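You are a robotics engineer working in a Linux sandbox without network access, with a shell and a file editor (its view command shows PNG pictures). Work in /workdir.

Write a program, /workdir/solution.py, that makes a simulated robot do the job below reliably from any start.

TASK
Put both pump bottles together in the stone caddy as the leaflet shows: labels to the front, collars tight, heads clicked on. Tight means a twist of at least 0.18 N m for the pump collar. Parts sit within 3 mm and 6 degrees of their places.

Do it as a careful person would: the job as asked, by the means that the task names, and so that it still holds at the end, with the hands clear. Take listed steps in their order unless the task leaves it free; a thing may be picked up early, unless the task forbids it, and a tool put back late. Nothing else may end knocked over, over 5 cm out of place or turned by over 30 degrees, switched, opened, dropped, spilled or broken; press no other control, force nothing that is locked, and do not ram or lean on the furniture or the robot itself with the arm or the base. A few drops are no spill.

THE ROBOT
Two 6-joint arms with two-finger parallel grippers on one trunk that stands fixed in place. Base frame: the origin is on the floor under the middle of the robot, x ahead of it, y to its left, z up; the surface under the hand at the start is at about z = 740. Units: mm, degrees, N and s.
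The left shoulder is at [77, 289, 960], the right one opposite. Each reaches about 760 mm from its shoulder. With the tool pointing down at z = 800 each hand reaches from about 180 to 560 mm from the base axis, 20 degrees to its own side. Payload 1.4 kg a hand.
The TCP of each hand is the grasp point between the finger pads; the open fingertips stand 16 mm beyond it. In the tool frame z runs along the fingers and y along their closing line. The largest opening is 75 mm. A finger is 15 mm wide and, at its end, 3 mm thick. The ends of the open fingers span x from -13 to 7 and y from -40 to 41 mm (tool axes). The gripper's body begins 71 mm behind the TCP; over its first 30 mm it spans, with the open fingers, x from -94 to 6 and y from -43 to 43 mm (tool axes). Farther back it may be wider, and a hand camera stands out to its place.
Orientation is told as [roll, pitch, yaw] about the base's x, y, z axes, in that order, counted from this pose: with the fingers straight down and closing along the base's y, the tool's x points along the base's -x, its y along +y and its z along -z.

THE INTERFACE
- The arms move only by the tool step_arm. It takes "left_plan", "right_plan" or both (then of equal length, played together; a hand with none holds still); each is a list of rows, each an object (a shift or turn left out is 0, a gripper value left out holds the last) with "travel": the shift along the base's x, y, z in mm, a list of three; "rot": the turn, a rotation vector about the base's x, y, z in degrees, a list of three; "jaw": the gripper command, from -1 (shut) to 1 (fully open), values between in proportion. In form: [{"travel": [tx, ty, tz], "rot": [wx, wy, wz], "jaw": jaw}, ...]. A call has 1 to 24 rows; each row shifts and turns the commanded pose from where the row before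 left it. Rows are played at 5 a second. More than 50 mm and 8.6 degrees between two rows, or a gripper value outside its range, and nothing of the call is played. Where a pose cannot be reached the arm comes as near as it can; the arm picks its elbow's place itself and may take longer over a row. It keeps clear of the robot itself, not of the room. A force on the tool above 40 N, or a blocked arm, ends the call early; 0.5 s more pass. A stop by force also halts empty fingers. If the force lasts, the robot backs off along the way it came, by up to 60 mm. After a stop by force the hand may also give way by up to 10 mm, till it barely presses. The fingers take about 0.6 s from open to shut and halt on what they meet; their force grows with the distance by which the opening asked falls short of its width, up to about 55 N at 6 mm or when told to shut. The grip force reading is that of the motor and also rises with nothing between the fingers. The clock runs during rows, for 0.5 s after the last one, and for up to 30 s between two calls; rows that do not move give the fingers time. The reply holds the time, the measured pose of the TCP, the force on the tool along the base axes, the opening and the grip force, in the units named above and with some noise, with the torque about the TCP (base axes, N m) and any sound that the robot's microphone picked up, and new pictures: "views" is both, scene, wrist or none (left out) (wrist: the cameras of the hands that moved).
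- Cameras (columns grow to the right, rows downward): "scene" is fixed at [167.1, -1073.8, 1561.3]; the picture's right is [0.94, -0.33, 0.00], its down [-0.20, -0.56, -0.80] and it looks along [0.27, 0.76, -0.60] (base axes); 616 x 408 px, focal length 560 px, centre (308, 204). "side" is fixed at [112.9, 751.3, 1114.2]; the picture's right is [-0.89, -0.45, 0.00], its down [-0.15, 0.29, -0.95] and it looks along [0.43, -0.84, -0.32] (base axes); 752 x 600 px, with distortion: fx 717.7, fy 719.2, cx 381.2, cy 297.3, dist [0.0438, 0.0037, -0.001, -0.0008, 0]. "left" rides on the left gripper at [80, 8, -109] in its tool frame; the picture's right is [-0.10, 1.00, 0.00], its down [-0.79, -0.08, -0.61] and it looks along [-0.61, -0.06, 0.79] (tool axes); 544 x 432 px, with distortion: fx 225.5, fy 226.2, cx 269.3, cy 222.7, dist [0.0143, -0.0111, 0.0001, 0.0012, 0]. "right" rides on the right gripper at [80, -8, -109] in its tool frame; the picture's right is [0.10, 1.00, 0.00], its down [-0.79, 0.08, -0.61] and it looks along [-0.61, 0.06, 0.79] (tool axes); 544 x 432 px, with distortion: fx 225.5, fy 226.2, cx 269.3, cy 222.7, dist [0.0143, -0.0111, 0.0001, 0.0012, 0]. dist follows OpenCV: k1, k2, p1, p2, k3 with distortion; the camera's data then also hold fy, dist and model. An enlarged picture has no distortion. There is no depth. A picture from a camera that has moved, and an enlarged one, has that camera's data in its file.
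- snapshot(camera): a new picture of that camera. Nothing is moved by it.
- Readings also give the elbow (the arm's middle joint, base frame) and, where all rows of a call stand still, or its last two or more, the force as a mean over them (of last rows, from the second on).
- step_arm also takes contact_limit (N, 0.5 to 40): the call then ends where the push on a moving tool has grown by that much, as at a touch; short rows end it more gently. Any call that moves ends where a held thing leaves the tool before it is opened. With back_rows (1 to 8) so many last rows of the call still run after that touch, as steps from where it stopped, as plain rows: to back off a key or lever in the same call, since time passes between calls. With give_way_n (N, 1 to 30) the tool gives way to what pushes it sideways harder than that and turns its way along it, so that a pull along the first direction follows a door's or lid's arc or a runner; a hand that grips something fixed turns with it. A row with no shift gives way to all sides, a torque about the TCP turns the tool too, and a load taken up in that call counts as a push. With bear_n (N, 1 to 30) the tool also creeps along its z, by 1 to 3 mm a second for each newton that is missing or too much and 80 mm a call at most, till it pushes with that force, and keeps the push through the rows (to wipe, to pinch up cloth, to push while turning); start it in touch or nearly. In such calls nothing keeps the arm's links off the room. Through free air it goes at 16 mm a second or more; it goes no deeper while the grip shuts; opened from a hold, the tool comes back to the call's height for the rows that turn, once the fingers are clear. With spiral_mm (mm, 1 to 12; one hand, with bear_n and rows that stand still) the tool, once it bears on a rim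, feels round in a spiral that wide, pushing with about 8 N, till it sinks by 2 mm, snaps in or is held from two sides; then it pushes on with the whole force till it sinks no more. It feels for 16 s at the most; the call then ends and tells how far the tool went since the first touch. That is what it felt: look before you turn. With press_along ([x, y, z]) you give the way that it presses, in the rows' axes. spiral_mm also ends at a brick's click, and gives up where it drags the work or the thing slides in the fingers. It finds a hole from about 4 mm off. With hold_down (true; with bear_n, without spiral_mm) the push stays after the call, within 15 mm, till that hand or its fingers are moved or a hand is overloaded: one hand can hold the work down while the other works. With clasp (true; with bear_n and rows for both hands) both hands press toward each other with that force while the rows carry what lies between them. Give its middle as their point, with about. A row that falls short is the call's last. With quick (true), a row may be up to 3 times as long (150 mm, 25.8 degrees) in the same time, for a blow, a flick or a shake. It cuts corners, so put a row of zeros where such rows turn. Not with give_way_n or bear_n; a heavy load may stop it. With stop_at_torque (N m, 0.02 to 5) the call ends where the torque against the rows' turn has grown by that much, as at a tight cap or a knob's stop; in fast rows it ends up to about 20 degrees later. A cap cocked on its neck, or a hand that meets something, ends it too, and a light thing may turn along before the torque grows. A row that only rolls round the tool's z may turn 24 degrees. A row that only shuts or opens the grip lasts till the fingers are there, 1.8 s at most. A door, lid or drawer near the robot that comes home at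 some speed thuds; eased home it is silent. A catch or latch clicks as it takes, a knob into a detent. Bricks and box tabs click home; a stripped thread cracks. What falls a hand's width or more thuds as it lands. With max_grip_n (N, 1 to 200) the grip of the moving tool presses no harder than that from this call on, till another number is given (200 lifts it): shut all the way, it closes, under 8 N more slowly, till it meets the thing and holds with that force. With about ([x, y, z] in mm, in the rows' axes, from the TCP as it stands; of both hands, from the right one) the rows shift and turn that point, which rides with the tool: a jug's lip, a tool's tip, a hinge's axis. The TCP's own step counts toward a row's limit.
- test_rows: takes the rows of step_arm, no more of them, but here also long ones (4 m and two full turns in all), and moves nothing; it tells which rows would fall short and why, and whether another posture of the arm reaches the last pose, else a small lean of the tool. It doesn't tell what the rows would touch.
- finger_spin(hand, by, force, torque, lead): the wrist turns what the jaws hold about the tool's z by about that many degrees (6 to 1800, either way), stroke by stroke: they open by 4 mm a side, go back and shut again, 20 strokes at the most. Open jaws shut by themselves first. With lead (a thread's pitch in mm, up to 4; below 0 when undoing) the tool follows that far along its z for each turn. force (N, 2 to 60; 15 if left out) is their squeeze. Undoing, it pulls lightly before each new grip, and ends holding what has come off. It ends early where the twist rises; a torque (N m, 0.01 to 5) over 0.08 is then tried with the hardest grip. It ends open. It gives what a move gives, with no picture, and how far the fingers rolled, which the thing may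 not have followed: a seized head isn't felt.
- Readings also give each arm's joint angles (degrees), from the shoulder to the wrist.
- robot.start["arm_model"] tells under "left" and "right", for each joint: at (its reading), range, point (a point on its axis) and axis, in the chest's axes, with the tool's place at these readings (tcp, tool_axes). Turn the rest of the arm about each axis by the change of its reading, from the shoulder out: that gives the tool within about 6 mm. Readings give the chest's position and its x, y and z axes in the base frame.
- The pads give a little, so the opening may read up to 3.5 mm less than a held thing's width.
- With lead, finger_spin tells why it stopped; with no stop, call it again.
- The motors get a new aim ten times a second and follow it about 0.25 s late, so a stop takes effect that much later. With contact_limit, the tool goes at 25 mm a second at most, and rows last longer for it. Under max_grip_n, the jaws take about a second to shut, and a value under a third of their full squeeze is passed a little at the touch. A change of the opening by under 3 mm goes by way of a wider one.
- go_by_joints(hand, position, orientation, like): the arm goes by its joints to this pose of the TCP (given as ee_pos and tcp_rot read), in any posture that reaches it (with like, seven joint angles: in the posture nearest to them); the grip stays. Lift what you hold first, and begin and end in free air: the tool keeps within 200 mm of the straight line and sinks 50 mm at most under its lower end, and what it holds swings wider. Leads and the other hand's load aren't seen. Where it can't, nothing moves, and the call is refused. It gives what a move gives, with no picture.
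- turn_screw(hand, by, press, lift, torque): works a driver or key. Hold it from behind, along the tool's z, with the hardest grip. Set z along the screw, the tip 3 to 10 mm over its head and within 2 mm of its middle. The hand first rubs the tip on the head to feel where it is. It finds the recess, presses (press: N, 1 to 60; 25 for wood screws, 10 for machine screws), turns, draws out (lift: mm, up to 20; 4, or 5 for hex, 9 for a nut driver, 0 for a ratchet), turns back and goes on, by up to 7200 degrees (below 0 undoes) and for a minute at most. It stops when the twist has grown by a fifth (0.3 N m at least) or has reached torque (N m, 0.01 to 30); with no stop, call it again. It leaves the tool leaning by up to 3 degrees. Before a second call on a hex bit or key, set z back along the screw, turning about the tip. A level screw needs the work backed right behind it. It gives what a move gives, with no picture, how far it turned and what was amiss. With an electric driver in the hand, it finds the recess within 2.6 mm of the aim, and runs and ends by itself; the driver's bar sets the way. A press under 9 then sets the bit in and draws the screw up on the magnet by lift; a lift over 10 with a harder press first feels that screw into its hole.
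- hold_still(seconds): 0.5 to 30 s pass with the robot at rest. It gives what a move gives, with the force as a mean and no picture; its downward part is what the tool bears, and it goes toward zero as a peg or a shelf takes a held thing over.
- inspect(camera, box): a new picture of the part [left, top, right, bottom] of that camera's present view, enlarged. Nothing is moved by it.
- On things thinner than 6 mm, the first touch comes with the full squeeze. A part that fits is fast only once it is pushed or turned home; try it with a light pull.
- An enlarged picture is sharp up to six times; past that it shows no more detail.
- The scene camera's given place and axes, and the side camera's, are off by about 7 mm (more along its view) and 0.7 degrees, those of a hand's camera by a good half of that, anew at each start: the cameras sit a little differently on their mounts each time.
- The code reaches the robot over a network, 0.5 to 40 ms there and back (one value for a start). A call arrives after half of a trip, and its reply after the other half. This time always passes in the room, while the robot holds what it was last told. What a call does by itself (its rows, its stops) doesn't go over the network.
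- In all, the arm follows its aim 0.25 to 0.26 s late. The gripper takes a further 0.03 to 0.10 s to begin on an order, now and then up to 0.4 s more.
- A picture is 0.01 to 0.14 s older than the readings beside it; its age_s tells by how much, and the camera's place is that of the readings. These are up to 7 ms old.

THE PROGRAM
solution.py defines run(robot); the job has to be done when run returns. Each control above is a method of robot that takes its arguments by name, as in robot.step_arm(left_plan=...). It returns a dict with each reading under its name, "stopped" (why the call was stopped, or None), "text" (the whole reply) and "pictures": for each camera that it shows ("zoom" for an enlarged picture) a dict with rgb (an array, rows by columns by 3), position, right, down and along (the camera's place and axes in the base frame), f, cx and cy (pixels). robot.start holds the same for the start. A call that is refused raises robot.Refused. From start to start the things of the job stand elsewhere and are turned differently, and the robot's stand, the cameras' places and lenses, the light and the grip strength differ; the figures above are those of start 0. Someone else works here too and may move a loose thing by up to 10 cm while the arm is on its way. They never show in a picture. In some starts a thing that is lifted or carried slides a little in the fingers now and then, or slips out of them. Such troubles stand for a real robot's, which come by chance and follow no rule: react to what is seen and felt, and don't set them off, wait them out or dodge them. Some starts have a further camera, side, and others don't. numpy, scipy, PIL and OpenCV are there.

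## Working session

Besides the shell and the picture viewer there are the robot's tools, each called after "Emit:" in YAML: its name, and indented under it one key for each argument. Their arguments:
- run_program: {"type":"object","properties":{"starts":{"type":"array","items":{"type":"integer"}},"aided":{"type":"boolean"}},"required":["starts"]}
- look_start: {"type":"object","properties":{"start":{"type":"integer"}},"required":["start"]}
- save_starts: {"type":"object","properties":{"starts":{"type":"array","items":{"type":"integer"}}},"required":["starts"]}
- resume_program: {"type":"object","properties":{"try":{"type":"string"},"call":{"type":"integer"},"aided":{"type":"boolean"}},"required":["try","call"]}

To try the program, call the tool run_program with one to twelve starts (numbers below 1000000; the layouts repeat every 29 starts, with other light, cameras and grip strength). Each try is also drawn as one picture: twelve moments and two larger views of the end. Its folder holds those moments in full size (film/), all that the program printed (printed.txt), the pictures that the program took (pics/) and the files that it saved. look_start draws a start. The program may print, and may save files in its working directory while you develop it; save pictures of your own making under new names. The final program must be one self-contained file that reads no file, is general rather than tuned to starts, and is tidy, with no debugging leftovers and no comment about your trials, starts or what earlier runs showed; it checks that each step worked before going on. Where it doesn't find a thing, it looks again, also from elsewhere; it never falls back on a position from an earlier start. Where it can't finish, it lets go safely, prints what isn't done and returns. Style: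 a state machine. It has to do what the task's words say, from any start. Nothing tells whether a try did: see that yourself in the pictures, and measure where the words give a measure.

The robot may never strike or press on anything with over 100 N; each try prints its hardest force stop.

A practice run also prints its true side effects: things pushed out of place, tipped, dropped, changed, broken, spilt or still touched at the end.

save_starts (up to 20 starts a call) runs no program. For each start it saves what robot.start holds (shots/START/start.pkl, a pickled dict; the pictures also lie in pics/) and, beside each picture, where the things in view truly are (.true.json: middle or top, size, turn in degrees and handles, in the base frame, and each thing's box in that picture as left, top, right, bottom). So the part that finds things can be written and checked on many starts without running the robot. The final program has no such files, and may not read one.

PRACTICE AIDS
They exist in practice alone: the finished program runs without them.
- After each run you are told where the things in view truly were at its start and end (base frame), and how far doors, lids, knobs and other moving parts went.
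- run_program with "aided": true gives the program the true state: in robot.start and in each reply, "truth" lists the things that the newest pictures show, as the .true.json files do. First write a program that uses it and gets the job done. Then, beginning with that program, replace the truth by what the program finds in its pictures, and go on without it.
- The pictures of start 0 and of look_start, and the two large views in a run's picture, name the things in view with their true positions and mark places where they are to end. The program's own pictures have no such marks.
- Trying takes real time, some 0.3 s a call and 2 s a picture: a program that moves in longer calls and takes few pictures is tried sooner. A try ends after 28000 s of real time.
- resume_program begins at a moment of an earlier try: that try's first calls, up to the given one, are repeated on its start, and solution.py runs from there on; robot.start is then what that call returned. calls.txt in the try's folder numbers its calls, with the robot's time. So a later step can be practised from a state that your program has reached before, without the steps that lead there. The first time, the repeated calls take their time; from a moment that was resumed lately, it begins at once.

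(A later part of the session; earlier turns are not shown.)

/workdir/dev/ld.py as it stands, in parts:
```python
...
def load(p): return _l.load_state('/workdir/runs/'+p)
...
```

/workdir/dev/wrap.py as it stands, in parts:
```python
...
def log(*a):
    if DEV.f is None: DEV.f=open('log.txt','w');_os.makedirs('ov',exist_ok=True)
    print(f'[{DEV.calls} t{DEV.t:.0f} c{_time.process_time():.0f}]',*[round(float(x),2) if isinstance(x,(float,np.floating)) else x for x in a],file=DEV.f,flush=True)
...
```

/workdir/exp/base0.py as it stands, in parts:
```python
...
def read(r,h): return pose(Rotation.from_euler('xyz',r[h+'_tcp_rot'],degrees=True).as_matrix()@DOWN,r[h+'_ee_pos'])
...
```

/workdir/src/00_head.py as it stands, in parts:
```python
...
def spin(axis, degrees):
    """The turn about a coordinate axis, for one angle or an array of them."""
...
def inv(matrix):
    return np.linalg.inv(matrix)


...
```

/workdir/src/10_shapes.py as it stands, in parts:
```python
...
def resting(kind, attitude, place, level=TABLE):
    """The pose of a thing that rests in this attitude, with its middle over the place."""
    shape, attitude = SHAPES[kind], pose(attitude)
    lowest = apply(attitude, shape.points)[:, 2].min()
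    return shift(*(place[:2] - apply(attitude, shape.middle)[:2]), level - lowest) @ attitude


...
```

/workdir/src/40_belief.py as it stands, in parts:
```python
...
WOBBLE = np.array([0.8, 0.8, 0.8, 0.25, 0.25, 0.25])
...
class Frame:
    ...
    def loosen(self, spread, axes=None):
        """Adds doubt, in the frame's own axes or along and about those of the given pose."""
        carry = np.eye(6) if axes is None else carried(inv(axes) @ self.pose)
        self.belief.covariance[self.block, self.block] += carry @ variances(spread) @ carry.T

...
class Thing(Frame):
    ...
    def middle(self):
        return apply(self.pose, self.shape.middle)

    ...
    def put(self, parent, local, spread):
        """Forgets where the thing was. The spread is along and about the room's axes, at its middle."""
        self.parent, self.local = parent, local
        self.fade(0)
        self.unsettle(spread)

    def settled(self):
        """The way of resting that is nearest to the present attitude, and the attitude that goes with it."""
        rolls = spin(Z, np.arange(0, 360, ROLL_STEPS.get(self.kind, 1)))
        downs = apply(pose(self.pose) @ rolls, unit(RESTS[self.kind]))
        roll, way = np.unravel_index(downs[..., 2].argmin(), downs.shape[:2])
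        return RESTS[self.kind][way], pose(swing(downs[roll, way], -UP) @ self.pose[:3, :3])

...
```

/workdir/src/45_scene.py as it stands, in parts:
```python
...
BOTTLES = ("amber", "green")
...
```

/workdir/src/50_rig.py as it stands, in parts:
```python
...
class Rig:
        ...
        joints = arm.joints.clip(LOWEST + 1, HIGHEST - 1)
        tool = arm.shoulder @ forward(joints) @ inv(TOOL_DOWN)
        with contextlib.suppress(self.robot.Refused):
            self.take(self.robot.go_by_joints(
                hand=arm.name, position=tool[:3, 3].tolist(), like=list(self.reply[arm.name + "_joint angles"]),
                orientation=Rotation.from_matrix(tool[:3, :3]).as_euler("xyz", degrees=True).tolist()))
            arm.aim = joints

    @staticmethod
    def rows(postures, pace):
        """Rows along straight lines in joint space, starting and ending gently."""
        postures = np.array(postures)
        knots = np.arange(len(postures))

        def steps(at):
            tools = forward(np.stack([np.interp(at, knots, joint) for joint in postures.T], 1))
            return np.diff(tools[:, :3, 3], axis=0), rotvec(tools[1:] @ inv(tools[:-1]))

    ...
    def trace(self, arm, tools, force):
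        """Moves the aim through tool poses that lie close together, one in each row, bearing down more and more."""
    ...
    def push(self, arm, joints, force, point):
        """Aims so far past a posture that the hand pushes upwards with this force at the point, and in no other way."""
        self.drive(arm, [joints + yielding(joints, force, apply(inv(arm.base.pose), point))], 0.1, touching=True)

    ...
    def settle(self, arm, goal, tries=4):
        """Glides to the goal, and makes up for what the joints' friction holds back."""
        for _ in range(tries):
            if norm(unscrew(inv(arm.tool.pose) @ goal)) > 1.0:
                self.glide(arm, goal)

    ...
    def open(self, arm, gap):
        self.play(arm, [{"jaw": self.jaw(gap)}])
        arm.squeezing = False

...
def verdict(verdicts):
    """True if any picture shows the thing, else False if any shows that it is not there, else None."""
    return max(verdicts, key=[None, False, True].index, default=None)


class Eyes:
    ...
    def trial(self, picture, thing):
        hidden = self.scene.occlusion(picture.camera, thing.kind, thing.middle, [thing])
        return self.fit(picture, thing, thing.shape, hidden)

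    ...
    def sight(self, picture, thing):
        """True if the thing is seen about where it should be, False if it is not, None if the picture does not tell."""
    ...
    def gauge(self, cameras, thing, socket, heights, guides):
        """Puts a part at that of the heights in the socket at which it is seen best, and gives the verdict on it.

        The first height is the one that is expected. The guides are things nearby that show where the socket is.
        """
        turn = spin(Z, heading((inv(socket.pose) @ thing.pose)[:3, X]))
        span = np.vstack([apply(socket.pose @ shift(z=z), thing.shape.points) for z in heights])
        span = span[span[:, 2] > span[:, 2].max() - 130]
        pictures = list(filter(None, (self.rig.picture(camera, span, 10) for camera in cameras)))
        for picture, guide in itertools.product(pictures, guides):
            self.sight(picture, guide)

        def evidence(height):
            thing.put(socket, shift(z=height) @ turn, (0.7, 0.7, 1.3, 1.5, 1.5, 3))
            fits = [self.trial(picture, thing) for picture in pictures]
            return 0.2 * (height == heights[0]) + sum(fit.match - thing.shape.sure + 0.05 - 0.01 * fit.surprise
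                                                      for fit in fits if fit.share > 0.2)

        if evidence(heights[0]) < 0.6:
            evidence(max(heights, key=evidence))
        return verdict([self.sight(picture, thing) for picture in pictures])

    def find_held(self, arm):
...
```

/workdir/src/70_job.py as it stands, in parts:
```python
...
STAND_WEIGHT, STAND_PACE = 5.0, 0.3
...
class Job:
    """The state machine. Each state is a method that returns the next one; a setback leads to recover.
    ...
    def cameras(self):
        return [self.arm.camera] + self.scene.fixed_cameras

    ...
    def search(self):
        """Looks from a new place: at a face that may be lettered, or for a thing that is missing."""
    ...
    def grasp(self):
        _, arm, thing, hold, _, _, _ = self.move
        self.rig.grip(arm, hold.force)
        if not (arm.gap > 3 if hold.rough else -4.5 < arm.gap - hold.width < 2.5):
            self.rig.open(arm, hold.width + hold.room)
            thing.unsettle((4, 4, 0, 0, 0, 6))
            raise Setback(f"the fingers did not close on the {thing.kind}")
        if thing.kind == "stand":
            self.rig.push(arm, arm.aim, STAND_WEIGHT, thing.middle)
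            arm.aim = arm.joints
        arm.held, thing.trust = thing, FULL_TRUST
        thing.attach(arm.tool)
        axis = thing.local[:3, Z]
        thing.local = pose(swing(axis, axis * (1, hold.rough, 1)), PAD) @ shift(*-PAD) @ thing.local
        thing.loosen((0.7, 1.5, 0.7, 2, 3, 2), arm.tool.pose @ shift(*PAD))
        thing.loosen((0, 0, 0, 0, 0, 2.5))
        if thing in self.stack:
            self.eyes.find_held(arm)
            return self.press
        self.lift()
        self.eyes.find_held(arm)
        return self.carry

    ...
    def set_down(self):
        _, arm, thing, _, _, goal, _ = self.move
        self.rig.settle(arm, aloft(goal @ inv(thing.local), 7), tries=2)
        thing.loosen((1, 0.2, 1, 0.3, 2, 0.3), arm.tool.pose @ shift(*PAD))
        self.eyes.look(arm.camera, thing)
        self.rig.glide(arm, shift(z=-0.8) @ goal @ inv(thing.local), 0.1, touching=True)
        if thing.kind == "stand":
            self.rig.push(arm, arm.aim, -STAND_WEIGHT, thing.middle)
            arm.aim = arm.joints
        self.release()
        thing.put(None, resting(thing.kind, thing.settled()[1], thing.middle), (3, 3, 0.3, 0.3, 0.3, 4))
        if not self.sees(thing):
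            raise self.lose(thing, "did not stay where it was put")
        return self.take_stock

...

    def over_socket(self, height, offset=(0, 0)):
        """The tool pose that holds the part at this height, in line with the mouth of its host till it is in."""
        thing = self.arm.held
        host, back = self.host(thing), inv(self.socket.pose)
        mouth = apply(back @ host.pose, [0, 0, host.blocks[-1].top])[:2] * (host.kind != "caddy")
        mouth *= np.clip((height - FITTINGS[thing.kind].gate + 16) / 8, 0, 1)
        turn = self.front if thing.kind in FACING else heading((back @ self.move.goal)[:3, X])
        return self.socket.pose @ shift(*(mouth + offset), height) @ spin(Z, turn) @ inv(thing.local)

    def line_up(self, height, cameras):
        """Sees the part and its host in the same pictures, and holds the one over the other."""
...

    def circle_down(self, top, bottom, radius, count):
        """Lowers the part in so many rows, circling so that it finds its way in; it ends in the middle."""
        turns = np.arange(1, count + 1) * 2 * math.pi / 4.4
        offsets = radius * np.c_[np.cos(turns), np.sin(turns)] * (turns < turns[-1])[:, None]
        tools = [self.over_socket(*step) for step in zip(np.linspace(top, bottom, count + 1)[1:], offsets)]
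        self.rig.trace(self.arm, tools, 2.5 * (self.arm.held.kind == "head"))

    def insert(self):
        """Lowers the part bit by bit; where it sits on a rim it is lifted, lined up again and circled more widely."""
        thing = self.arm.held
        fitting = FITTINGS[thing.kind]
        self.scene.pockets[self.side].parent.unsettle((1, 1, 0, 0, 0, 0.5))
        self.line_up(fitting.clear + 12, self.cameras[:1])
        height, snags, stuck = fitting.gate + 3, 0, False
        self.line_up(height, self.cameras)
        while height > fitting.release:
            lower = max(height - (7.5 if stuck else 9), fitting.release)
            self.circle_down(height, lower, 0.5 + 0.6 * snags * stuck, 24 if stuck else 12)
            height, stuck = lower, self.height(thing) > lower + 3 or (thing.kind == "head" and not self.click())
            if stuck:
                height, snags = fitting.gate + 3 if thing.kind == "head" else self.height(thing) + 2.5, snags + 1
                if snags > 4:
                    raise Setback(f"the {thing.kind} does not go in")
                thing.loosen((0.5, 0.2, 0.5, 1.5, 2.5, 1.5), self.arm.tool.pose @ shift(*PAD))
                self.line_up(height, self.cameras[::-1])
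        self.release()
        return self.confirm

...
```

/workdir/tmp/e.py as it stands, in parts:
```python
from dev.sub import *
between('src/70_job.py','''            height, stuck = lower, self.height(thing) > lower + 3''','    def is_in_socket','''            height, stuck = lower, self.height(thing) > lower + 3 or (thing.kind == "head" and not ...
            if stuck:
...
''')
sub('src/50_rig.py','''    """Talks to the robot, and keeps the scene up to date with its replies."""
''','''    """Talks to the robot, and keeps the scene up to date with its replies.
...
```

```bash
cd /workdir && cat src/20_vision.py | sed -n 1,200p; grep -n "sure\b\|clear\b" src/10_shapes.py; cat dev/B; sed -n 1,200p dev/trace.py 2>/dev/null | head -120
```

```text
# ---------------------------------------------------------------------------- pictures

PIXEL_CENTRE = 0.5
BLACK_LEVEL = 12.0
CONTOUR_POINTS = 260


def camera_pose(data):
    return pose(Rotation.from_matrix(np.c_[data["right"], data["down"], data["along"]]).as_matrix(), data["position"])


def morph(image, operation, size):
    kernel = cv2.getStructuringElement(cv2.MORPH_ELLIPSE, (max(int(size) | 1, 3),) * 2)
    if image.dtype == bool:
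        return cv2.morphologyEx(image.astype(np.uint8), operation, kernel) > 0
    return cv2.morphologyEx(image, operation, kernel)


class Picture:
    """An undistorted picture, with the camera that took it."""

    def __init__(self, camera, data):
        self.camera, self.rgb = camera, np.ascontiguousarray(data["rgb"], np.uint8)
        self.f, self.centre = data["f"], np.array([data["cx"], data["cy"]]) - PIXEL_CENTRE
        self.size = np.array(self.rgb.shape[1::-1])
        if data.get("dist") is not None:
            given = np.array([[self.f, 0, self.centre[0]], [0, data["fy"], self.centre[1]], [0, 0, 1]])
            ideal = given.copy()
            ideal[1, 1] = self.f
            maps = cv2.initUndistortRectifyMap(given, np.asarray(data["dist"], float), None, ideal,
                                               self.rgb.shape[1::-1], cv2.CV_32FC1)
            self.rgb = cv2.remap(self.rgb, *maps, cv2.INTER_CUBIC, borderMode=cv2.BORDER_REPLICATE)
        self.smooth = cv2.GaussianBlur(self.rgb.astype(np.float32), (0, 0), 0.7)

    def pixels(self, local):
        return self.f * local[..., :2] / np.maximum(local[..., 2:], 1) + self.centre

    def project(self, points):
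        return self.pixels(apply(inv(self.camera.pose), points))

    def on_level(self, pixels, z):
        """Where the rays through these pixels meet the level plane at height z."""
        eye = self.camera.pose
        flat = (np.asarray(pixels, float) - self.centre) / self.f
        rays = unit(np.concatenate([flat, np.ones_like(flat[..., :1])], -1)) @ eye[:3, :3].T
        return eye[:3, 3] + rays * (z - eye[2, 3]) / np.minimum(rays[..., 2:], -0.02)

    def holds(self, pixels, border=3):
        return ((pixels > border) & (pixels < self.size - 1 - border)).all(-1)

    def sample(self, pixels):
        pixels = pixels.astype(np.float32)
        return cv2.remap(self.smooth, pixels[..., 0], pixels[..., 1], cv2.INTER_LINEAR,
                         borderMode=cv2.BORDER_REPLICATE)

    def showing(self, image):
        other = copy.copy(self)
        other.smooth = image
        return other

    def reduced(self, factor):
        other = self.showing(cv2.resize(self.smooth, None, fx=factor, fy=factor, interpolation=cv2.INTER_AREA))
        other.f, other.centre = self.f * factor, (self.centre + PIXEL_CENTRE) * factor - PIXEL_CENTRE
        other.size = np.array(other.smooth.shape[1::-1])
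        return other

    def adopt(self, other, mask):
        """A mask of another picture from the same place, as it lies in this one."""
        scale = self.f / other.f
        return cv2.warpAffine(mask.astype(np.uint8), np.c_[scale * np.eye(2), self.centre - scale * other.centre],
                              self.smooth.shape[1::-1]) > 0

    def scale_at(self, point):
        """Pixels per mm."""
        return self.f / max(apply(inv(self.camera.pose), point)[2], 40)

    def silhouette(self, shape, placed, grow=0.0):
        mask = np.zeros(self.smooth.shape[:2], np.uint8)
        seen = inv(self.camera.pose) @ placed
        for solid in shape.solids:
            local = apply(seen, solid.points)
            if local[:, 2].min() > 5:
                corners = cv2.convexHull((16 * self.pixels(local)).astype(np.int32))
                cv2.fillConvexPoly(mask, corners, 1, shift=4)
                if grow:
                    cv2.polylines(mask, [corners], True, 1, math.ceil(2 * grow * self.f / local[:, 2].mean()), shift=4)
        return mask > 0

    def tones(self, bare):
        """Masks of the colours that stand out from the bare table, and the lightness against it."""
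        logs = np.log(self.smooth + BLACK_LEVEL)
        logs -= np.median(logs[bare], axis=0)
        red, blue, light = logs[..., 0] - logs[..., 1], logs[..., 2] - logs[..., 1], logs.mean(2)
        tones = {"warm": (red > 0.11) & (red - blue > 0.2), "green": (red + blue < -0.25) & (red < -0.1),
                 "blue": blue - red > 0.42}
        tones["grey"] = ((blue - red > 0.055) | (light < -0.9)) & ~np.any(list(tones.values()), axis=0)
        return tones, light

    def coils(self, scale):
        """The same view, near one where wires lie side by side and else near zero; scale is in pixels per mm."""
        shrink = min(1.0, 3.5 / scale)
        grey = cv2.resize(self.smooth.mean(2), None, fx=shrink, fy=shrink, interpolation=cv2.INTER_AREA)
        bright, dark = (morph(grey, way, 2 + 2 * scale * shrink) for way in (cv2.MORPH_CLOSE, cv2.MORPH_OPEN))
        wires = np.clip((bright - dark) / (bright + 3 * BLACK_LEVEL) / 0.15 - 0.4, 0, 1)
        return self.showing(cv2.resize(morph(wires, cv2.MORPH_CLOSE, 5.5 * scale * shrink), self.rgb.shape[1::-1]))


class Trace:
    """The contour of a shape, placed in a camera's frame, as it should appear in a picture."""

    def __init__(self, picture, shape, placed, phase, hidden, count):
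        turn = spin(Z, phase)
        points, tangents, outer = shape.contour(inv(placed @ turn)[:3, 3], count)
        points, tangents = apply(turn, points), apply(turn, tangents)
        local = apply(placed, points)
        pixels = picture.pixels(local)
        seen = picture.holds(pixels) & (local[:, 2] > 20)
        seen[seen] = ~hidden(local[seen], outer[seen, None])
        self.share = seen[outer].sum() / max(outer.sum(), 1)
        self.picture, self.shape = picture, shape
        self.pixels, self.outer, self.radii = pixels[seen], outer[seen], norm(points[seen, :2], axis=1)
        planes = np.cross(tangents[seen] @ placed[:3, :3].T, local[seen])
        planes /= np.maximum(norm(planes[:, :2], axis=1, keepdims=True), 1e-9)
        self.normals = planes[:, :2]
        pull = planes * picture.f / local[seen, 2:] @ placed[:3, :3]
        self.slopes = np.c_[pull, np.cross(points[seen], pull) * DEG]

    def contrast(self, inside, outside):
        """How much the change of colour across the contour looks like this shape's edge."""
        change = 2 * (inside - outside) / (inside + outside + 2 * BLACK_LEVEL)
        size = np.sqrt((change * change) @ np.full(3, 1 / 3, np.float32))
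        tinted = np.clip(change @ self.shape.tint, self.shape.either * size, 2 * size)
        return np.where(self.outer[:, None], tinted, size)

    def measure(self, reach):
        """The offset along each normal to the most likely edge, and that edge's contrast."""
        steps = np.arange(-math.ceil(reach) - 2, math.ceil(reach) + 3)
        line = self.pixels[:, None] + steps[:, None] * self.normals[:, None]
        along = self.normals[:, None, ::-1] * [1.3, -1.3]
        colours = sum(self.picture.sample(line + side * along) for side in (-1.5, -0.5, 0.5, 1.5)) / 4
        slope = norm(colours[:, :-2] - colours[:, 2:], axis=2)
        before, here, after = slope[:, :-2], slope[:, 1:-1], slope[:, 2:]
        peak = 0.5 * (before - after) / np.minimum(before - 2 * here + after, -1e-6)
        offsets = steps[2:-2] + np.clip(peak, -0.5, 0.5)
        strength = self.contrast(colours[:, :-4], colours[:, 4:]) * ((here >= before) & (here >= after))
        best = np.argmax(strength / (strength + 0.3) * np.exp(-0.7 * (offsets / reach) ** 2), axis=1)
        index = np.arange(len(best))
        return offsets[index, best], strength[index, best]

    def sweep(self, blurred, shifts, stride):
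        """How well the contour matches the blurred picture at each of these shifts."""
        def colours(way):
            return blurred.sample((self.pixels + stride * way)[:, None] + shifts)

        across, along = (self.contrast(colours(-way), colours(way))
                         for way in (0.8 * self.normals, self.normals[:, ::-1] * [1.6, -1.6]))
        return np.average(across / (across + along + 0.2), 0, np.where(self.outer, 1, 0.3))


class Fit:
    """A shape fitted to a picture, from a placement in the camera's frame and its covariance.

    step is the change to that placement and information what the picture tells about it. share is
    the part of the outline that is in view, and match the part of that on which an edge was found.
    """

    def __init__(self, picture, shape, placed, spread, hidden):
        self.picture, self.shape, self.placed, self.spread, self.hidden = picture, shape, placed, spread, hidden
        self.scale = picture.f / max(apply(placed, shape.middle)[2], 40)
        self.noise = math.hypot(0.4, shape.rough * self.scale)
        self.step, self.information, self.match, self.share, self.surprise = np.zeros(6), None, 0.0, 0.0, 0.0
        self.count, self.phase = CONTOUR_POINTS, 0.0
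        self.retrace()
        self.count = int(CONTOUR_POINTS * np.clip(0.7 * CONTOUR_POINTS / (len(self.trace.outer) + 1), 1, 4))

    def best(self):
        """The best fit that is reached from the most promising starts; a middling one serves as a start itself."""
        best = self
        for start in self.starts()[:self.shape.tries] if self.retrace() else ():
            best = max(best, copy.copy(self).refine(*start), key=Fit.merit)
            if best.match > 0.88:
                return best
        if best.match < 0.4:
            return best
        again = copy.copy(best).refine(best.phase, best.step, 2 * self.shape.detail * self.scale)
        return max(best, again, key=Fit.merit)

    def spun(self):
        """The fits that are reached from this one after all turns about the shape's axis."""
        loose = copy.copy(self)
        loose.spread = self.spread + variances((0, 0, 0, 0, 0, 5))
        return [copy.copy(loose).refine(phase, self.step, 3 * self.scale) for phase in range(0, 360, 10)]

    def spout(self):
        """The points of a head's spout that were found less those that were not, as a part of its outline."""
        jutting = self.trace.outer & (self.trace.radii > 19)
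        return self.match and (2 * self.found[jutting].sum() - jutting.sum()) / self.trace.outer.sum()

    def merit(self):
        return self.match - 0.005 * self.surprise
53:    sure = 0.6  # the part of its outline that has to be found where it is expected
54:    clear = 0.8  # the same, where its place is in doubt
86:    detail, tries, worth, sure, clear, phases = 0.55, 16, 100, 0.74, 0.74, np.arange(0, 360, 45.0)
212:# For keeping clear, a thing is a few blocks with rounded corners along its own z axis.
#!/bin/bash
cd /workdir; python dev/build.py dev/wrap.py dev/state.py dev/trace.py "$@"
def _traced(name):
    f=getattr(Job,name)
    def g(self,*a):
        if name!='take_stock': log('==',name)
        if name in('choose','insert','tighten','recover','press','grasp'): _os.makedirs('st',exist_ok=True);dump_state(self,f'st/{DEV.calls}_{name}.pkl')
        try: r=f(self,*a)
        except Exception as e: log('SETBACK',name,str(e)[:200]);raise
        if r and r.__name__ in('approach',) or name=='carry' and r.__name__=='carry':
            m=self.move
            if m.goal is not None: log('MOVE',m.thing.kind,self.side,m.arm.name,'hold',HOLDS[m.thing.kind].index(m.hold),'cost',m.cost,'final',m.final,'lean',angle(m.grip[:3,2],-UP)*np.sign(-m.grip[2,0]),'from',m.thing.middle.round(),'to',m.goal[:2,3].round(),'pick',m.arm.joints_for(m.thing.pose@m.grip).round())
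        if name in('confirm','tighten'): t=self.stacks[self.side][-1];log('SEAT',t.kind,unscrew(t.local),'tilt',angle(t.local[:3,2],UP),t in self.fast)
        if name in('survey','search','recover') and not self.views: log('KNOWN',dict(self.scene.missing()),*[f'{t.kind[:3]}{t.middle[:2].astype(int)}t{t.trust}'+('?' if len(t.fronts)>1 else '') for t in self.scene.known() if not t.parent])
        return r
    g.__name__=name;setattr(Job,name,g)
for _n in 'begin take_stock peer survey search choose approach grasp carry set_down insert press confirm tighten recover review finish'.split(): _traced(_n)
_guesses=Finder.guesses
def _g(self,picture,wide,tone,blob,*a):
    r=_guesses(self,picture,wide,tone,blob,*a);log('  blob',wide.camera.name,tone,wide.on_level(np.argwhere(blob).mean(0)[::-1],750)[:2].round(),blob.sum(),[(x.kind,int(x.value),int(angle(x.placed[:3,2],UP))) for x in r]);return r
Finder.guesses=_g
_sight=Eyes.sight
def _s(self,picture,thing):
    r=_sight(self,picture,thing)
    if r and thing.kind in BOTTLES and thing.parent in self.scene.pockets.values():
        v=[Finder.is_lettered(self,picture,thing,t) for t in (0,90,180,270)]
        if v!=[None]*4: log('  LETTERS',thing.kind,picture.camera.name,str(v),'WRONG' if v[0] is False or any(v[1:]) else '')
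    return r
Eyes.sight=_s
def run(robot):
    import traceback
    job=Job(Spy(robot))
    try: job.run()
    except Exception: log(traceback.format_exc());print(traceback.format_exc()[-300:])
```

```bash
cd /workdir && grep -n "SEAT barrel" -B12 runs/034_start59/log.txt | cut -c1-170 | head -40; grep -n "== peer" -A30 runs/035_start1004/log.txt | cut -c1-170 | head -70
```

```text
429-[227 t226 c42]   LETTERS green scene 0.52
430-[227 t226 c42]   fit 128 side green m0.88 s0.53 x1 step [ 1.4  4.4 -1.4 -0.  -0.  -0.3] scale 3.4
431-[227 t226 c42]        green at [ 611.  -220.3  802.6] tilt 0.4 yaw -23.8
432-[227 t226 c42]   LETTERS green side 0.39
433-[227 t226 c42]   fit 129 right barrel m0.96 s0.49 x1 step [ 0.4 -0.5  1.3 -0.4 -0.3  0.1] scale 2.9
434-[227 t226 c42]   fit 130 scene barrel m0.79 s0.07 x0 step [ 0.3  0.3 -0.1  0.5 -0.5  0. ] scale 2.2
435-[227 t226 c42]   fit 131 side barrel m0.84 s0.33 x1 step [-0.4 -0.1 -0.6  0.3  1.3 -0. ] scale 3.4
436-[227 t226 c43]   fit 132 right barrel m0.96 s0.49 x1 step [ 0.4 -0.5  1.3 -0.4 -0.3  0.1] scale 2.9
437-[227 t226 c43]        barrel at [ 611.3 -220.3  816.7] tilt 0.3 yaw 56.0
438-[227 t226 c43]   fit 133 scene barrel m0.90 s0.08 x1 step [ 0.  -0.  -0.3  0.2 -0.5  0.2] scale 2.2
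439-[227 t226 c43]   fit 134 side barrel m0.77 s0.32 x3 step [ 5.5 -0.9 -2.9  0.2 -0.  -0. ] scale 3.4
440-[227 t226 c43]        barrel at [ 611.4 -220.4  816. ] tilt 0.1 yaw 56.0
441:[227 t226 c43] SEAT barrel [ 0.6  0.2 14.5  0.1 -0.3 79.8] tilt 0.32 False
--
498-[258 t262 c46]   LETTERS amber scene 0.51
499-[258 t262 c46]   fit 149 side amber m0.91 s0.55 x0 step [ 0.5  1.8 -0.5 -0.  -0.1 -0.2] scale 3.4
500-[258 t262 c46]        amber at [ 515.7 -175.5  802.4] tilt 0.4 yaw -24.4
501-[258 t262 c46]   LETTERS amber side 0.41
502-[258 t262 c46]   fit 150 right barrel m0.88 s0.25 x0 step [ 0.1  0.1  0.5  0.1  0.1 -0.1] scale 3.7
503-[258 t262 c46]   fit 151 scene barrel m0.81 s0.07 x0 step [ 0.1  0.3  0.   0.5 -0.4 -0. ] scale 2.3
504-[258 t262 c46]   fit 152 side barrel m0.86 s0.32 x1 step [ 2.1  0.1 -1.6 -0.1  0.9  0. ] scale 3.4
505-[258 t262 c46]   fit 153 right barrel m0.88 s0.25 x0 step [ 0.1  0.1  0.5  0.1  0.1 -0.1] scale 3.7
506-[258 t262 c46]        barrel at [ 515.9 -175.4  815.8] tilt 0.5 yaw 45.0
507-[258 t262 c46]   fit 154 scene barrel m0.00 s0.02 x0 step [ 3.1 -0.3 -2.3  0.1 -1.7  0.2] scale 2.3
508-[258 t262 c46]   fit 155 side barrel m0.86 s0.31 x2 step [ 5.8  0.7 -2.9 -0.   0.2 -0.1] scale 3.4
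509-[258 t262 c46]        barrel at [ 515.7 -175.6  815.3] tilt 0.5 yaw 44.9
510:[258 t262 c46] SEAT barrel [-0.2 -0.2 14.  -0.1  0.3 69.4] tilt 0.31 False
523:[310 t271 c61] == peer
524-[311 t275 c61]     left 12 rows [-359.4  294.5   37.7]  -> [ 237.   331.4 1002.7] F [1.7 0.2 1.8] T [-0.05, -0.03, 0.02] gap 74.9 0.0  left joints allow a turn about 
525-[312 t278 c61]     right 13 rows [363.3 311.2 -74.8]  -> [597.1 -22.7 929. ] F [-6.5 -2.1 -2.4] T [-0.07, -0.06, -0.05] gap 75.1 0.1  right joints allow a turn about 
526-[315 t278 c61]   fit 143 right amber m0.85 s0.51 x2 step [-1.1 -0.4  0.4 -0.2 -0.7 -0.4] scale 4.4
527-[315 t278 c61]        amber at [603.2  40.6 802.9] tilt 0.3 yaw -91.7 TRUE d=[0.2 0.6 0.9] tilt 0 yaw -94.0
528-[315 t278 c61]   fit 144 scene amber m0.89 s0.61 x1 step [ 0.6 -0.2 -1.  -0.2 -0.3 -0.3] scale 2.9
529-[315 t278 c61]        amber at [603.1  40.8 802.6] tilt 0.2 yaw -91.9 TRUE d=[0.1 0.8 0.6] tilt 0 yaw -94.0
530-[315 t278 c61]   LETTERS amber scene [None, None, None, False] 
531-[315 t278 c62]   fit 145 side amber m0.87 s0.50 x0 step [-0.9  0.3 -0.6 -0.2  0.1  0.2] scale 4.1
532-[315 t278 c62]        amber at [603.1  40.8 802.5] tilt 0.2 yaw -91.9 TRUE d=[0.1 0.8 0.5] tilt 0 yaw -94.0
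533-[315 t278 c62]   LETTERS amber side [True, None, None, None] 
534-[315 t278 c62]   fit 146 right barrel m0.38 s0.65 x4 step [-0.5  1.2  0.4  2.5  1.   0.1] scale 4.6
535-[315 t278 c62]   fit 147 scene barrel m0.31 s0.44 x2 step [-0.1 -0.6  0.2 -1.2 -1.2 -0.2] scale 2.9
536-[315 t278 c62]   fit 148 side barrel m0.06 s0.16 x1 step [-0.8 -0.  -1.  -0.3  0.7  0. ] scale 4.1
537-[315 t278 c62]   fit 149 right barrel m0.38 s0.65 x4 step [-0.5  1.2  0.4  2.5  1.   0.1] scale 4.6
538-[315 t278 c62]   fit 150 scene barrel m0.31 s0.44 x2 step [-0.1 -0.6  0.2 -1.2 -1.2 -0.2] scale 2.9
539-[315 t278 c62]   fit 151 side barrel m0.06 s0.16 x1 step [-0.8 -0.  -1.  -0.3  0.7  0. ] scale 4.1
540-[315 t278 c62]   fit 152 right barrel m0.27 s0.54 x5 step [-0.7  1.9 -2.5  2.4  0.9  0. ] scale 4.6
541-[315 t278 c63]   fit 153 scene barrel m0.43 s0.48 x0 step [-0.5  0.   0.6  0.   0.5  0.1] scale 2.9
542-[315 t278 c63]   fit 154 side barrel m0.25 s0.25 x7 step [-0.1 -0.  -2.4  0.7  1.8 -0.1] scale 4.1
543-[315 t278 c63]   fit 155 right barrel m0.08 s0.67 x1 step [-0.1  0.7 -0.7  1.   0.2  0. ] scale 4.7
544-[315 t278 c63]   fit 156 scene barrel m0.19 s0.48 x1 step [ 0.9  0.1 -1.3  0.3 -1.  -0.1] scale 2.9
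545-[315 t278 c63]   fit 157 side barrel m0.09 s0.15 x1 step [ 1.5 -1.   1.6 -0.8 -0.5  0. ] scale 4.1
546-[315 t278 c63]   fit 158 right barrel m0.07 s0.65 x0 step [-0.3  0.5 -0.5  0.7  0.4  0.1] scale 4.7
547-[315 t278 c63]   fit 159 scene barrel m0.24 s0.53 x5 step [ 1.   0.7 -1.7  1.3 -2.   0.2] scale 2.9
548-[315 t278 c63]   fit 160 side barrel m0.08 s0.13 x0 step [ 0.2 -0.3  0.3 -0.5  0.1  0. ] scale 4.1
549-[315 t278 c64]   fit 161 right barrel m0.07 s0.67 x1 step [ 0.   0.7 -0.5  1.2 -0.1 -0. ] scale 4.8
550-[315 t278 c64]   fit 162 scene barrel m0.14 s0.55 x2 step [ 0.   1.  -0.5  1.8 -0.3  0.1] scale 2.9
551-[315 t278 c64]   fit 163 side barrel m0.10 s0.13 x2 step [-0.9  0.2 -1.6  0.1  1.5 -0. ] scale 4.1
552-[315 t278 c64]   fit 164 right barrel m0.06 s0.66 x0 step [ 0.1  0.1 -0.1  0.2 -0.2  0. ] scale 4.9
553-[315 t278 c64]   fit 165 scene barrel m0.10 s0.55 x0 step [-1.  -0.4  1.2 -0.3  0.5  0. ] scale 2.9
```

```bash
cd /workdir && cat > tmp/seat.py <<'E'
import re,glob,sys,collections
out=collections.defaultdict(list)
for d in sorted(sum([glob.glob(f'runs/{r}_*') for r in sys.argv[1:]],[])):
    L=open(d+'/log.txt').read().split('\n')
    for i,l in enumerate(L):
        m=re.search(r'SEAT (\w+)',l)
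        if not m: continue
        k=m[1];seen={}
        for j in range(i-1,max(i-14,0),-1):
            f=re.search(r'fit (\d+) (\w+) (\w+) m([\d.]+) s([\d.]+) x(\d+)',L[j])
            if '==' in L[j]: break
            if f and f[3]==k:
                if f[2] in seen: break
                seen[f[2]]=(float(f[4]),float(f[5]),int(f[1]))
        out[k].append((d[5:],seen))
for k,v in out.items():
    print(k,len(v))
    rows=[]
    for d,s in v:
        good=[m for m,sh,_ in s.values() if sh>=0.2]
        if good: rows.append((max(good),min(good),d,s))
    rows.sort(key=lambda r:r[0])
    print('  lowest best:',[(r[0],r[2]) for r in rows[:8]])
    for r in rows:
        if r[1]<0.45 and k!='spring': print('   conflict',r)
E
python tmp/seat.py 029 030 031 032 034 035
```

```text
amber 61
  lowest best: [(0.86, '030_start39'), (0.86, '032_start1000'), (0.88, '035_start1012'), (0.89, '029_start24'), (0.89, '031_start47'), (0.89, '032_start1006'), (0.9, '032_start1001'), (0.91, '030_start30')]
   conflict (0.99, 0.29, '030_start29', {'side': (0.29, 0.66, 96), 'scene': (0.87, 0.59, 95), 'left': (0.99, 0.72, 94)})
green 59
  lowest best: [(0.86, '035_start1010'), (0.87, '030_start40'), (0.87, '030_start49'), (0.88, '029_start24'), (0.88, '029_start27'), (0.88, '030_start36'), (0.89, '030_start38'), (0.89, '031_start38')]
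   conflict (0.87, 0.42, '030_start49', {'side': (0.87, 0.59, 67), 'scene': (0.42, 0.27, 66), 'right': (0.86, 0.64, 65)})
   conflict (0.9, 0.34, '030_start29', {'side': (0.34, 0.46, 117), 'scene': (0.86, 0.62, 116), 'left': (0.9, 0.65, 115)})
barrel 118
  lowest best: [(0.74, '031_start37'), (0.74, '035_start1004'), (0.8, '035_start1002'), (0.86, '034_start93'), (0.87, '032_start1006'), (0.88, '034_start59'), (0.88, '034_start93'), (0.89, '030_start39')]
   conflict (0.74, 0.14, '035_start1004', {'side': (0.14, 0.35, 268), 'scene': (0.18, 0.32, 267), 'right': (0.74, 0.79, 266)})
   conflict (0.94, 0.36, '030_start29', {'side': (0.36, 0.33, 144), 'scene': (0.94, 0.4, 143), 'right': (0.9, 0.39, 142)})
spring 116
  lowest best: []
piston 113
  lowest best: [(0.95, '034_start65'), (0.98, '030_start32'), (0.98, '031_start44'), (0.98, '034_start56'), (0.98, '035_start1002'), (0.99, '029_start21'), (0.99, '030_start36'), (0.99, '030_start38')]
   conflict (0.99, 0.0, '030_start49', {'side': (0.99, 0.59, 273), 'scene': (0.0, 0.21, 272), 'right': (0.94, 0.59, 271)})
   conflict (1.0, 0.0, '030_start29', {'side': (0.0, 0.59, 360), 'scene': (0.99, 0.53, 359), 'right': (1.0, 0.54, 358)})
   conflict (1.0, 0.38, '035_start1002', {'side': (0.95, 0.58, 430), 'scene': (0.38, 0.56, 429), 'right': (1.0, 0.53, 428)})
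collar 222
  lowest best: [(0.83, '034_start88'), (0.85, '031_start45'), (0.87, '030_start29'), (0.88, '034_start64'), (0.88, '034_start94'), (0.89, '030_start49'), (0.89, '035_start1011'), (0.9, '031_start45')]
   conflict (0.89, 0.06, '030_start49', {'side': (0.89, 0.91, 350), 'scene': (0.06, 0.39, 349), 'right': (0.87, 0.49, 348)})
   conflict (0.94, 0.01, '030_start29', {'side': (0.01, 0.49, 464), 'scene': (0.91, 0.17, 463), 'left': (0.94, 0.84, 462)})
   conflict (1.0, 0.06, '030_start29', {'side': (0.06, 0.9, 441), 'scene': (1.0, 0.73, 440), 'left': (0.98, 0.6, 439)})
   conflict (1.0, 0.12, '030_start49', {'side': (1.0, 0.37, 364), 'scene': (0.12, 0.28, 363), 'right': (0.97, 0.48, 362)})
head 113
  lowest best: [(0.79, '029_start20'), (0.89, '029_start20'), (0.95, '029_start21'), (0.95, '030_start39'), (0.95, '034_start59'), (0.96, '029_start24'), (0.96, '030_start49'), (0.96, '031_start38')]
   conflict (0.96, 0.0, '030_start49', {'side': (0.94, 0.78, 447), 'scene': (0.0, 0.43, 446), 'right': (0.96, 0.92, 445)})
   conflict (0.98, 0.06, '030_start29', {'side': (0.06, 1.0, 556), 'scene': (0.97, 0.86, 555), 'left': (0.98, 0.71, 554)})
   conflict (0.98, 0.07, '030_start29', {'side': (0.07, 1.0, 600), 'scene': (0.98, 0.81, 599), 'left': (0.89, 0.79, 598)})
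```

```bash
cd /workdir && export OMP_NUM_THREADS=1 OPENBLAS_NUM_THREADS=1 && cat > tmp/s.py <<'E'
from dev.sub import *
sub('src/50_rig.py','''        The first height is the one that is expected. The guides are things nearby that show where the socket is.
''','''        The first height is the one that is expected. The guides are things nearby that show where the socket is.
        Against a picture that shows the place empty, only a clear sight counts.
''','''        return verdict([self.sight(picture, thing) for picture in pictures])
''','''        verdicts = [self.sight(picture, thing) for picture in pictures]
        if False not in verdicts:
            return verdict(verdicts)
        return any(self.trial(picture, thing).match > thing.shape.clear
                   for picture in itertools.compress(pictures, verdicts))
''')
sub('src/70_job.py','''        thing.loosen((0, 0, 0, 0, 0, 2.5))
''','''        thing.loosen((0, 0, 0, 0, 0, 3.5))
''','''    def over_socket(self, height, offset=(0, 0)):''','''    def over_socket(self, height, offset=(0, 0), sway=0.0):''',
'''spin(Z, turn) @ inv(thing.local)''','''spin(Z, turn + sway) @ inv(thing.local)''',
'''    def circle_down(self, top, bottom, radius, count):
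        """Lowers the part in so many rows, circling so that it finds its way in; it ends in the middle."""
        turns = np.arange(1, count + 1) * 2 * math.pi / 4.4
        offsets = radius * np.c_[np.cos(turns), np.sin(turns)] * (turns < turns[-1])[:, None]
        tools = [self.over_socket(*step) for step in zip(np.linspace(top, bottom, count + 1)[1:], offsets)]
        self.rig.trace(self.arm, tools, 2.5 * (self.arm.held.kind == "head"))
''','''    def circle_down(self, top, bottom, snags):
        """Lowers the part, circling so that it finds its way in; it ends in the middle.

        After snags it goes more slowly and in wider circles, and a bottle is turned to and fro as well.
        """
        kind, count = self.arm.held.kind, 24 if snags else 12
        turns = np.arange(1, count + 1) * 2 * math.pi / 4.4
        offsets = (0.5 + 0.6 * snags) * np.c_[np.cos(turns), np.sin(turns)] * (turns < turns[-1])[:, None]
        sways = min(3 * snags, 7) * (kind in BOTTLES) * np.sin(np.linspace(0, 4 * math.pi, count + 1)[1:])
        tools = [self.over_socket(*step) for step in zip(np.linspace(top, bottom, count + 1)[1:], offsets, sways)]
        self.rig.trace(self.arm, tools, 2.5 * (kind == "head"))
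''','''            self.circle_down(height, lower, 0.5 + 0.6 * snags * stuck, 24 if stuck else 12)
''','''            self.circle_down(height, lower, snags * stuck)
''','''                self.line_up(height, self.cameras[::-1])
''','''                thing.loosen((0, 0, 0, 0, 0, 3))
                self.line_up(height, self.cameras[::-1])
''')
E
python -m tmp.s; sed -n 205,242p src/10_shapes.py; grep -n "FITTINGS = " -B8 -A12 src/*.py | cut -c1-150; grep -c "rows" runs/035_start1011/log.txt
```

```text
def resting(kind, attitude, place, level=TABLE):
    """The pose of a thing that rests in this attitude, with its middle over the place."""
    shape, attitude = SHAPES[kind], pose(attitude)
    lowest = apply(attitude, shape.points)[:, 2].min()
    return shift(*(place[:2] - apply(attitude, shape.middle)[:2]), level - lowest) @ attitude


# For keeping clear, a thing is a few blocks with rounded corners along its own z axis.
Block = namedtuple("Block", "half_x half_y corner foot top y", defaults=[0.0])


def post(radius, foot, top):
    return Block(radius, radius, radius, foot, top)


def block_distance(points, block):
    dx = abs(points[..., 0]) - block.half_x + block.corner
    dy = abs(points[..., 1] - block.y) - block.half_y + block.corner
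    flat = np.hypot(np.maximum(dx, 0), np.maximum(dy, 0)) + np.minimum(np.maximum(dx, dy), 0) - block.corner
    high = abs(points[..., 2] - (block.foot + block.top) / 2) - (block.top - block.foot) / 2
    return np.hypot(np.maximum(flat, 0), np.maximum(high, 0)) + np.minimum(np.maximum(flat, high), 0)


BOTTLE_BLOCKS = [Block(25, 25, 7, 0, 88), post(17, 88, 108)]
BLOCKS = {
    "leaflet": [Block(214, 4, 0, 0, 310)],
    "caddy": [Block(100, 48, 2, 0, 31)],
    "stand": [Block(70, 17.5, 0, 0, 76, y) for y in (-17.5, 17.5)],
    "amber": BOTTLE_BLOCKS,
    "green": BOTTLE_BLOCKS,
    "barrel": [post(3, 0, 60), post(16.2, 94, 97), post(13.2, 60, 106)],
    "spring": [post(8.4, 0, 26)],
    "piston": [post(9.7, 0, 10), post(5.6, 10, 48)],
    "collar": [post(20.7, 0, 29.3)],
    "head": [post(17, 0, 25), Block(8, 13, 4, 14, 24, -25)],
}


src/55_plan.py-22-             Hold(14, 34, 20, 8, 16, rough=True), Hold(15, 34, 20, 8, 36, rough=True, y=-9)],
src/55_plan.py-23-    "stand": [Hold(75, 50.5, 200, 8, 16.5, 0)],
src/55_plan.py-24-}
src/55_plan.py-25-
src/55_plan.py-26-# Heights of a part's foot above that of its bottle: when it is clear of what it goes into, when it meets the
src/55_plan.py-27-# narrowest place on its way, when it is let go, and when it has come to rest. Then what it goes into, counted
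src/55_plan.py-28-# from the caddy up. A piston with no spring under it sinks to SUNK_HEIGHT.
src/55_plan.py-29-Fitting = namedtuple("Fitting", "clear gate release seat host")
src/55_plan.py:30:FITTINGS = {
src/55_plan.py-31-    "amber": Fitting(24, 24, 0, 0, 0),
src/55_plan.py-32-    "green": Fitting(24, 24, 0, 0, 0),
src/55_plan.py-33-    "barrel": Fitting(108, 48, 25, 14, 1),
src/55_plan.py-34-    "spring": Fitting(120, 120, 109, 82, 2),
src/55_plan.py-35-    "piston": Fitting(120, 120, 109, 108, 2),
src/55_plan.py-36-    "collar": Fitting(156, 131, 101.5, 101.5, 4),
src/55_plan.py-37-    "head": Fitting(156, 156, 152, 144.6, 4),
src/55_plan.py-38-}
src/55_plan.py-39-SUNK_HEIGHT = 82.0
src/55_plan.py-40-TOPPLING = {"head": [(0.55, -0.835, 0), (-0.55, -0.835, 0)]}  # set down on its spout, a head falls on its side
src/55_plan.py-41-FACING = BOTTLES + ("head",)
src/55_plan.py-42-GRIP_TURNS, GRIP_LEANS = np.meshgrid(np.arange(0, 360, 6.0), np.r_[-156:157:6, 56, 58, 63], indexing="ij")
527
```

```bash
cd /workdir && cat dev/fault.py; cat dev/faults.json; cat > tmp/s.py <<'E'
from dev.sub import *
sub('src/70_job.py','''        thing.put(None, resting(thing.kind, thing.settled()[1], thing.middle), (3, 3, 0.3, 0.3, 0.3, 4))''','''        thing.put(None, resting(thing.kind, thing.settled()[1], thing.middle), (3, 3, 0.3, 0.3, 0.3, 4))''')
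E
grep -n "did not stay" -B14 runs/034_start65/log.txt | cut -c1-190
```

```text
import json as _json
_START=_os.getcwd().split('start')[-1]
_FAULTS=_json.load(open('/workdir/dev/faults.json')).get(_START,[])
_carry=Job.carry;_play=Rig.play
class _F: armed=None
def _fcarry(self):
    _F.armed=next((f for f in _FAULTS if f[0]==self.move.thing.kind),None) if self.move.goal is not None else None
    try: return _carry(self)
    finally: _F.armed=None
_fcarry.__name__='carry';Job.carry=_fcarry
def _fplay(self,arm,rows,**o):
    f=_F.armed
    if not (f and arm.held): return _play(self,arm,rows,**o)
    _FAULTS.remove(f);_F.armed=None
    n=max(1,int(len(rows)*f[1]));rows=[dict(r) for r in rows[:n]]
    if len(rows)>1: _play(self,arm,rows[:-1])
    rows[-1]['jaw']=self.jaw(arm.gap+12)
    _play(self,arm,rows[-1:]+[{},{},{}]);_play(self,arm,[{'jaw':-1.0}]);arm.aim=arm.joints
    log('FAULT',f,'at',arm.held.middle)
    return 'the held thing left the tool (injected)'
Rig.play=_fplay
_choose=Job.choose
def _fchoose(self):
    for f in list(_FAULTS):
        if f[0].startswith('turn'):
            self.scene.best(f[0][4:]).turn_frame(f[1]);_FAULTS.remove(f);log('FAULT',f)
    return _choose(self)
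_fchoose.__name__='choose';Job.choose=_fchoose
{"1010":[["turnamber",90],["spring",0.4]],
"1011":[["turngreen",180],["piston",0.3]],
"1012":[["turnamber",270],["collar",0.4]],
"1002":[["amber",0.7],["collar",0.4]],
"1004":[["barrel",0.5],["head",0.7]],
"1005":[["barrel",0.8],["collar",0.7]]}
361-[198 t195 c45]     right 24 rows [155.3  72.5   0.4]  -> [ 610.9 -373.4  843.6] F [-10.    1.4  -5.4] T [-0.02, -0.04, -0.01] gap 47.0 51.7  right joints allow a turn about the tool's z 
362-[199 t196 c45]     right 2 rows [10.2  4.7 -0.6]  -> [ 621.8 -368.6  843.1] F [-0.9  0.3 -5.2] T [-0.06, -0.04, -0.07] gap 47.1 51.4  right joints allow a turn about the tool's z of: [13
363-[200 t196 c46]   fit 101 right stand m1.00 s0.87 x0 step [ 0.1 -1.6 -0.3 -1.  -0.   0. ] scale 2.5
364-[200 t196 c46]        stand at [ 623.9 -361.7  793.9] tilt 1.8 yaw 89.6
365-[200 t196 c46] == set_down
366-[201 t196 c46]     right 2 rows [-0.4  0.8 -8.1]  -> [ 621.3 -366.8  834.3] F [-9.4  0.8 -4.6] T [0.01, -0.03, 0.04] gap 47.1 51.0  right joints allow a turn about the tool's z of: [130.
367-[202 t197 c46]     right 1 rows [-0.4  0.1 -0.1]  -> [ 621.2 -366.5  836.3] F [ 8.  -0.5 -2.8] T [0.03, 0.04, 0.03] gap 47.1 51.3  right joints allow a turn about the tool's z of: [130.0
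368-[203 t197 c46]   fit 102 right stand m0.97 s0.87 x0 step [-0.  -0.2 -0.1 -0.2  0.   0. ] scale 2.6
369-[203 t197 c46]        stand at [ 622.3 -360.4  786.7] tilt 0.6 yaw 90.3
370-[204 t198 c46]     right 3 rows [-0.3 -0.1 -8.7]  -> [ 620.8 -367.3  828.1] F [-5.   0.9 -4.5] T [-0.02, 0.0, -0.02] gap 47.1 51.5  right joints allow a turn about the tool's z of: [130.
371-[205 t200 c46]     right 3 rows [-4.9  0.4 -6.8]  -> [ 620.3 -367.1  826.8] F [-6.9  0.7  1.1] T [-0.07, -0.05, -0.02] gap 47.1 51.0  right joints allow a turn about the tool's z of: [13
372-[206 t201 c46]     right 1 rows [0 0 0]  -> [ 620.5 -367.   827.2] F [-0.1 -0.2 -0.3] T [0.0, -0.02, 0.01] gap 64.8 0.1  right joints allow a turn about the tool's z of: [130.0, -110.0]
373-[207 t202 c46]     right 3 rows [ 0.3 -0.1 30.3]  -> [ 622.7 -367.1  857.5] F [-6.2  0.3 -0.5] T [0.03, -0.05, 0.04] gap 64.8 0.0  right joints allow a turn about the tool's z of: [130.0
374-[208 t202 c46]   fit 103 right stand m0.18 s0.92 x13 step [-10.8  -6.6   1.   -0.1   0.2  -1.5] scale 2.5
375:[208 t202 c46] SETBACK set_down the stand did not stay where it was put
```

```bash
cd /workdir && export OMP_NUM_THREADS=1 OPENBLAS_NUM_THREADS=1 && cat > tmp/s.py <<'E'
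from dev.sub import *
sub('src/70_job.py','''            self.rig.push(arm, arm.aim, STAND_WEIGHT, thing.middle)
            arm.aim = arm.joints
''','''            self.rig.load(arm, STAND_WEIGHT, thing.middle)
''','''            self.rig.push(arm, arm.aim, -STAND_WEIGHT, thing.middle)
            arm.aim = arm.joints
''','''            self.rig.load(arm, -STAND_WEIGHT, thing.middle)
''')
sub('src/50_rig.py','''    @staticmethod
    def line(arm, goal):''','''    def load(self, arm, weight, point):
        """Takes on a weight at the point, or gives it off; the arm then bends otherwise than its motors read."""
        self.push(arm, arm.aim, weight, point)
        arm.aim = arm.joints
        arm.wobble.loosen(4 * WOBBLE)

    @staticmethod
    def line(arm, goal):''')
E
python -m tmp.s
cat > dev/yaw.py <<'E'
_line_up=Job.line_up
def _yline(self,height,cameras):
    t=self.arm.held
    if t.kind in BOTTLES and getattr(t,'err',0): t.local=t.local@spin(Z,-t.err);t.err=0
    _line_up(self,height,cameras)
    if t.kind in BOTTLES and len(cameras)>1:
        t.err=6 if t.kind=='amber' else -8;t.local=t.local@spin(Z,t.err);log('FAULT yaw',t.err);self.rig.settle(self.arm,self.over_socket(height))
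Job.line_up=_yline
_choose=Job.choose
def _ychoose(self):
    return self.finish if all(self.stacks.values()) else _choose(self)
_ychoose.__name__='choose';Job.choose=_ychoose
E
dev/B dev/yaw.py; python dev/lint.py | grep -v "unused local"
```

```text
2742 lines
unused globals {'run'}
attrs never stored ['as_rotvec', 'equations', 'as_matrix', '_replace', 'from_matrix', 'neighbors', 'Refused', 'simplices', 'from_euler', 'step_arm', 'go_by_joints', 'nsimplex', 'snapshot', 'inspect', 'as_euler']
attrs never loaded []
lines 2617 >120: 0 >130: 0 max 120
```

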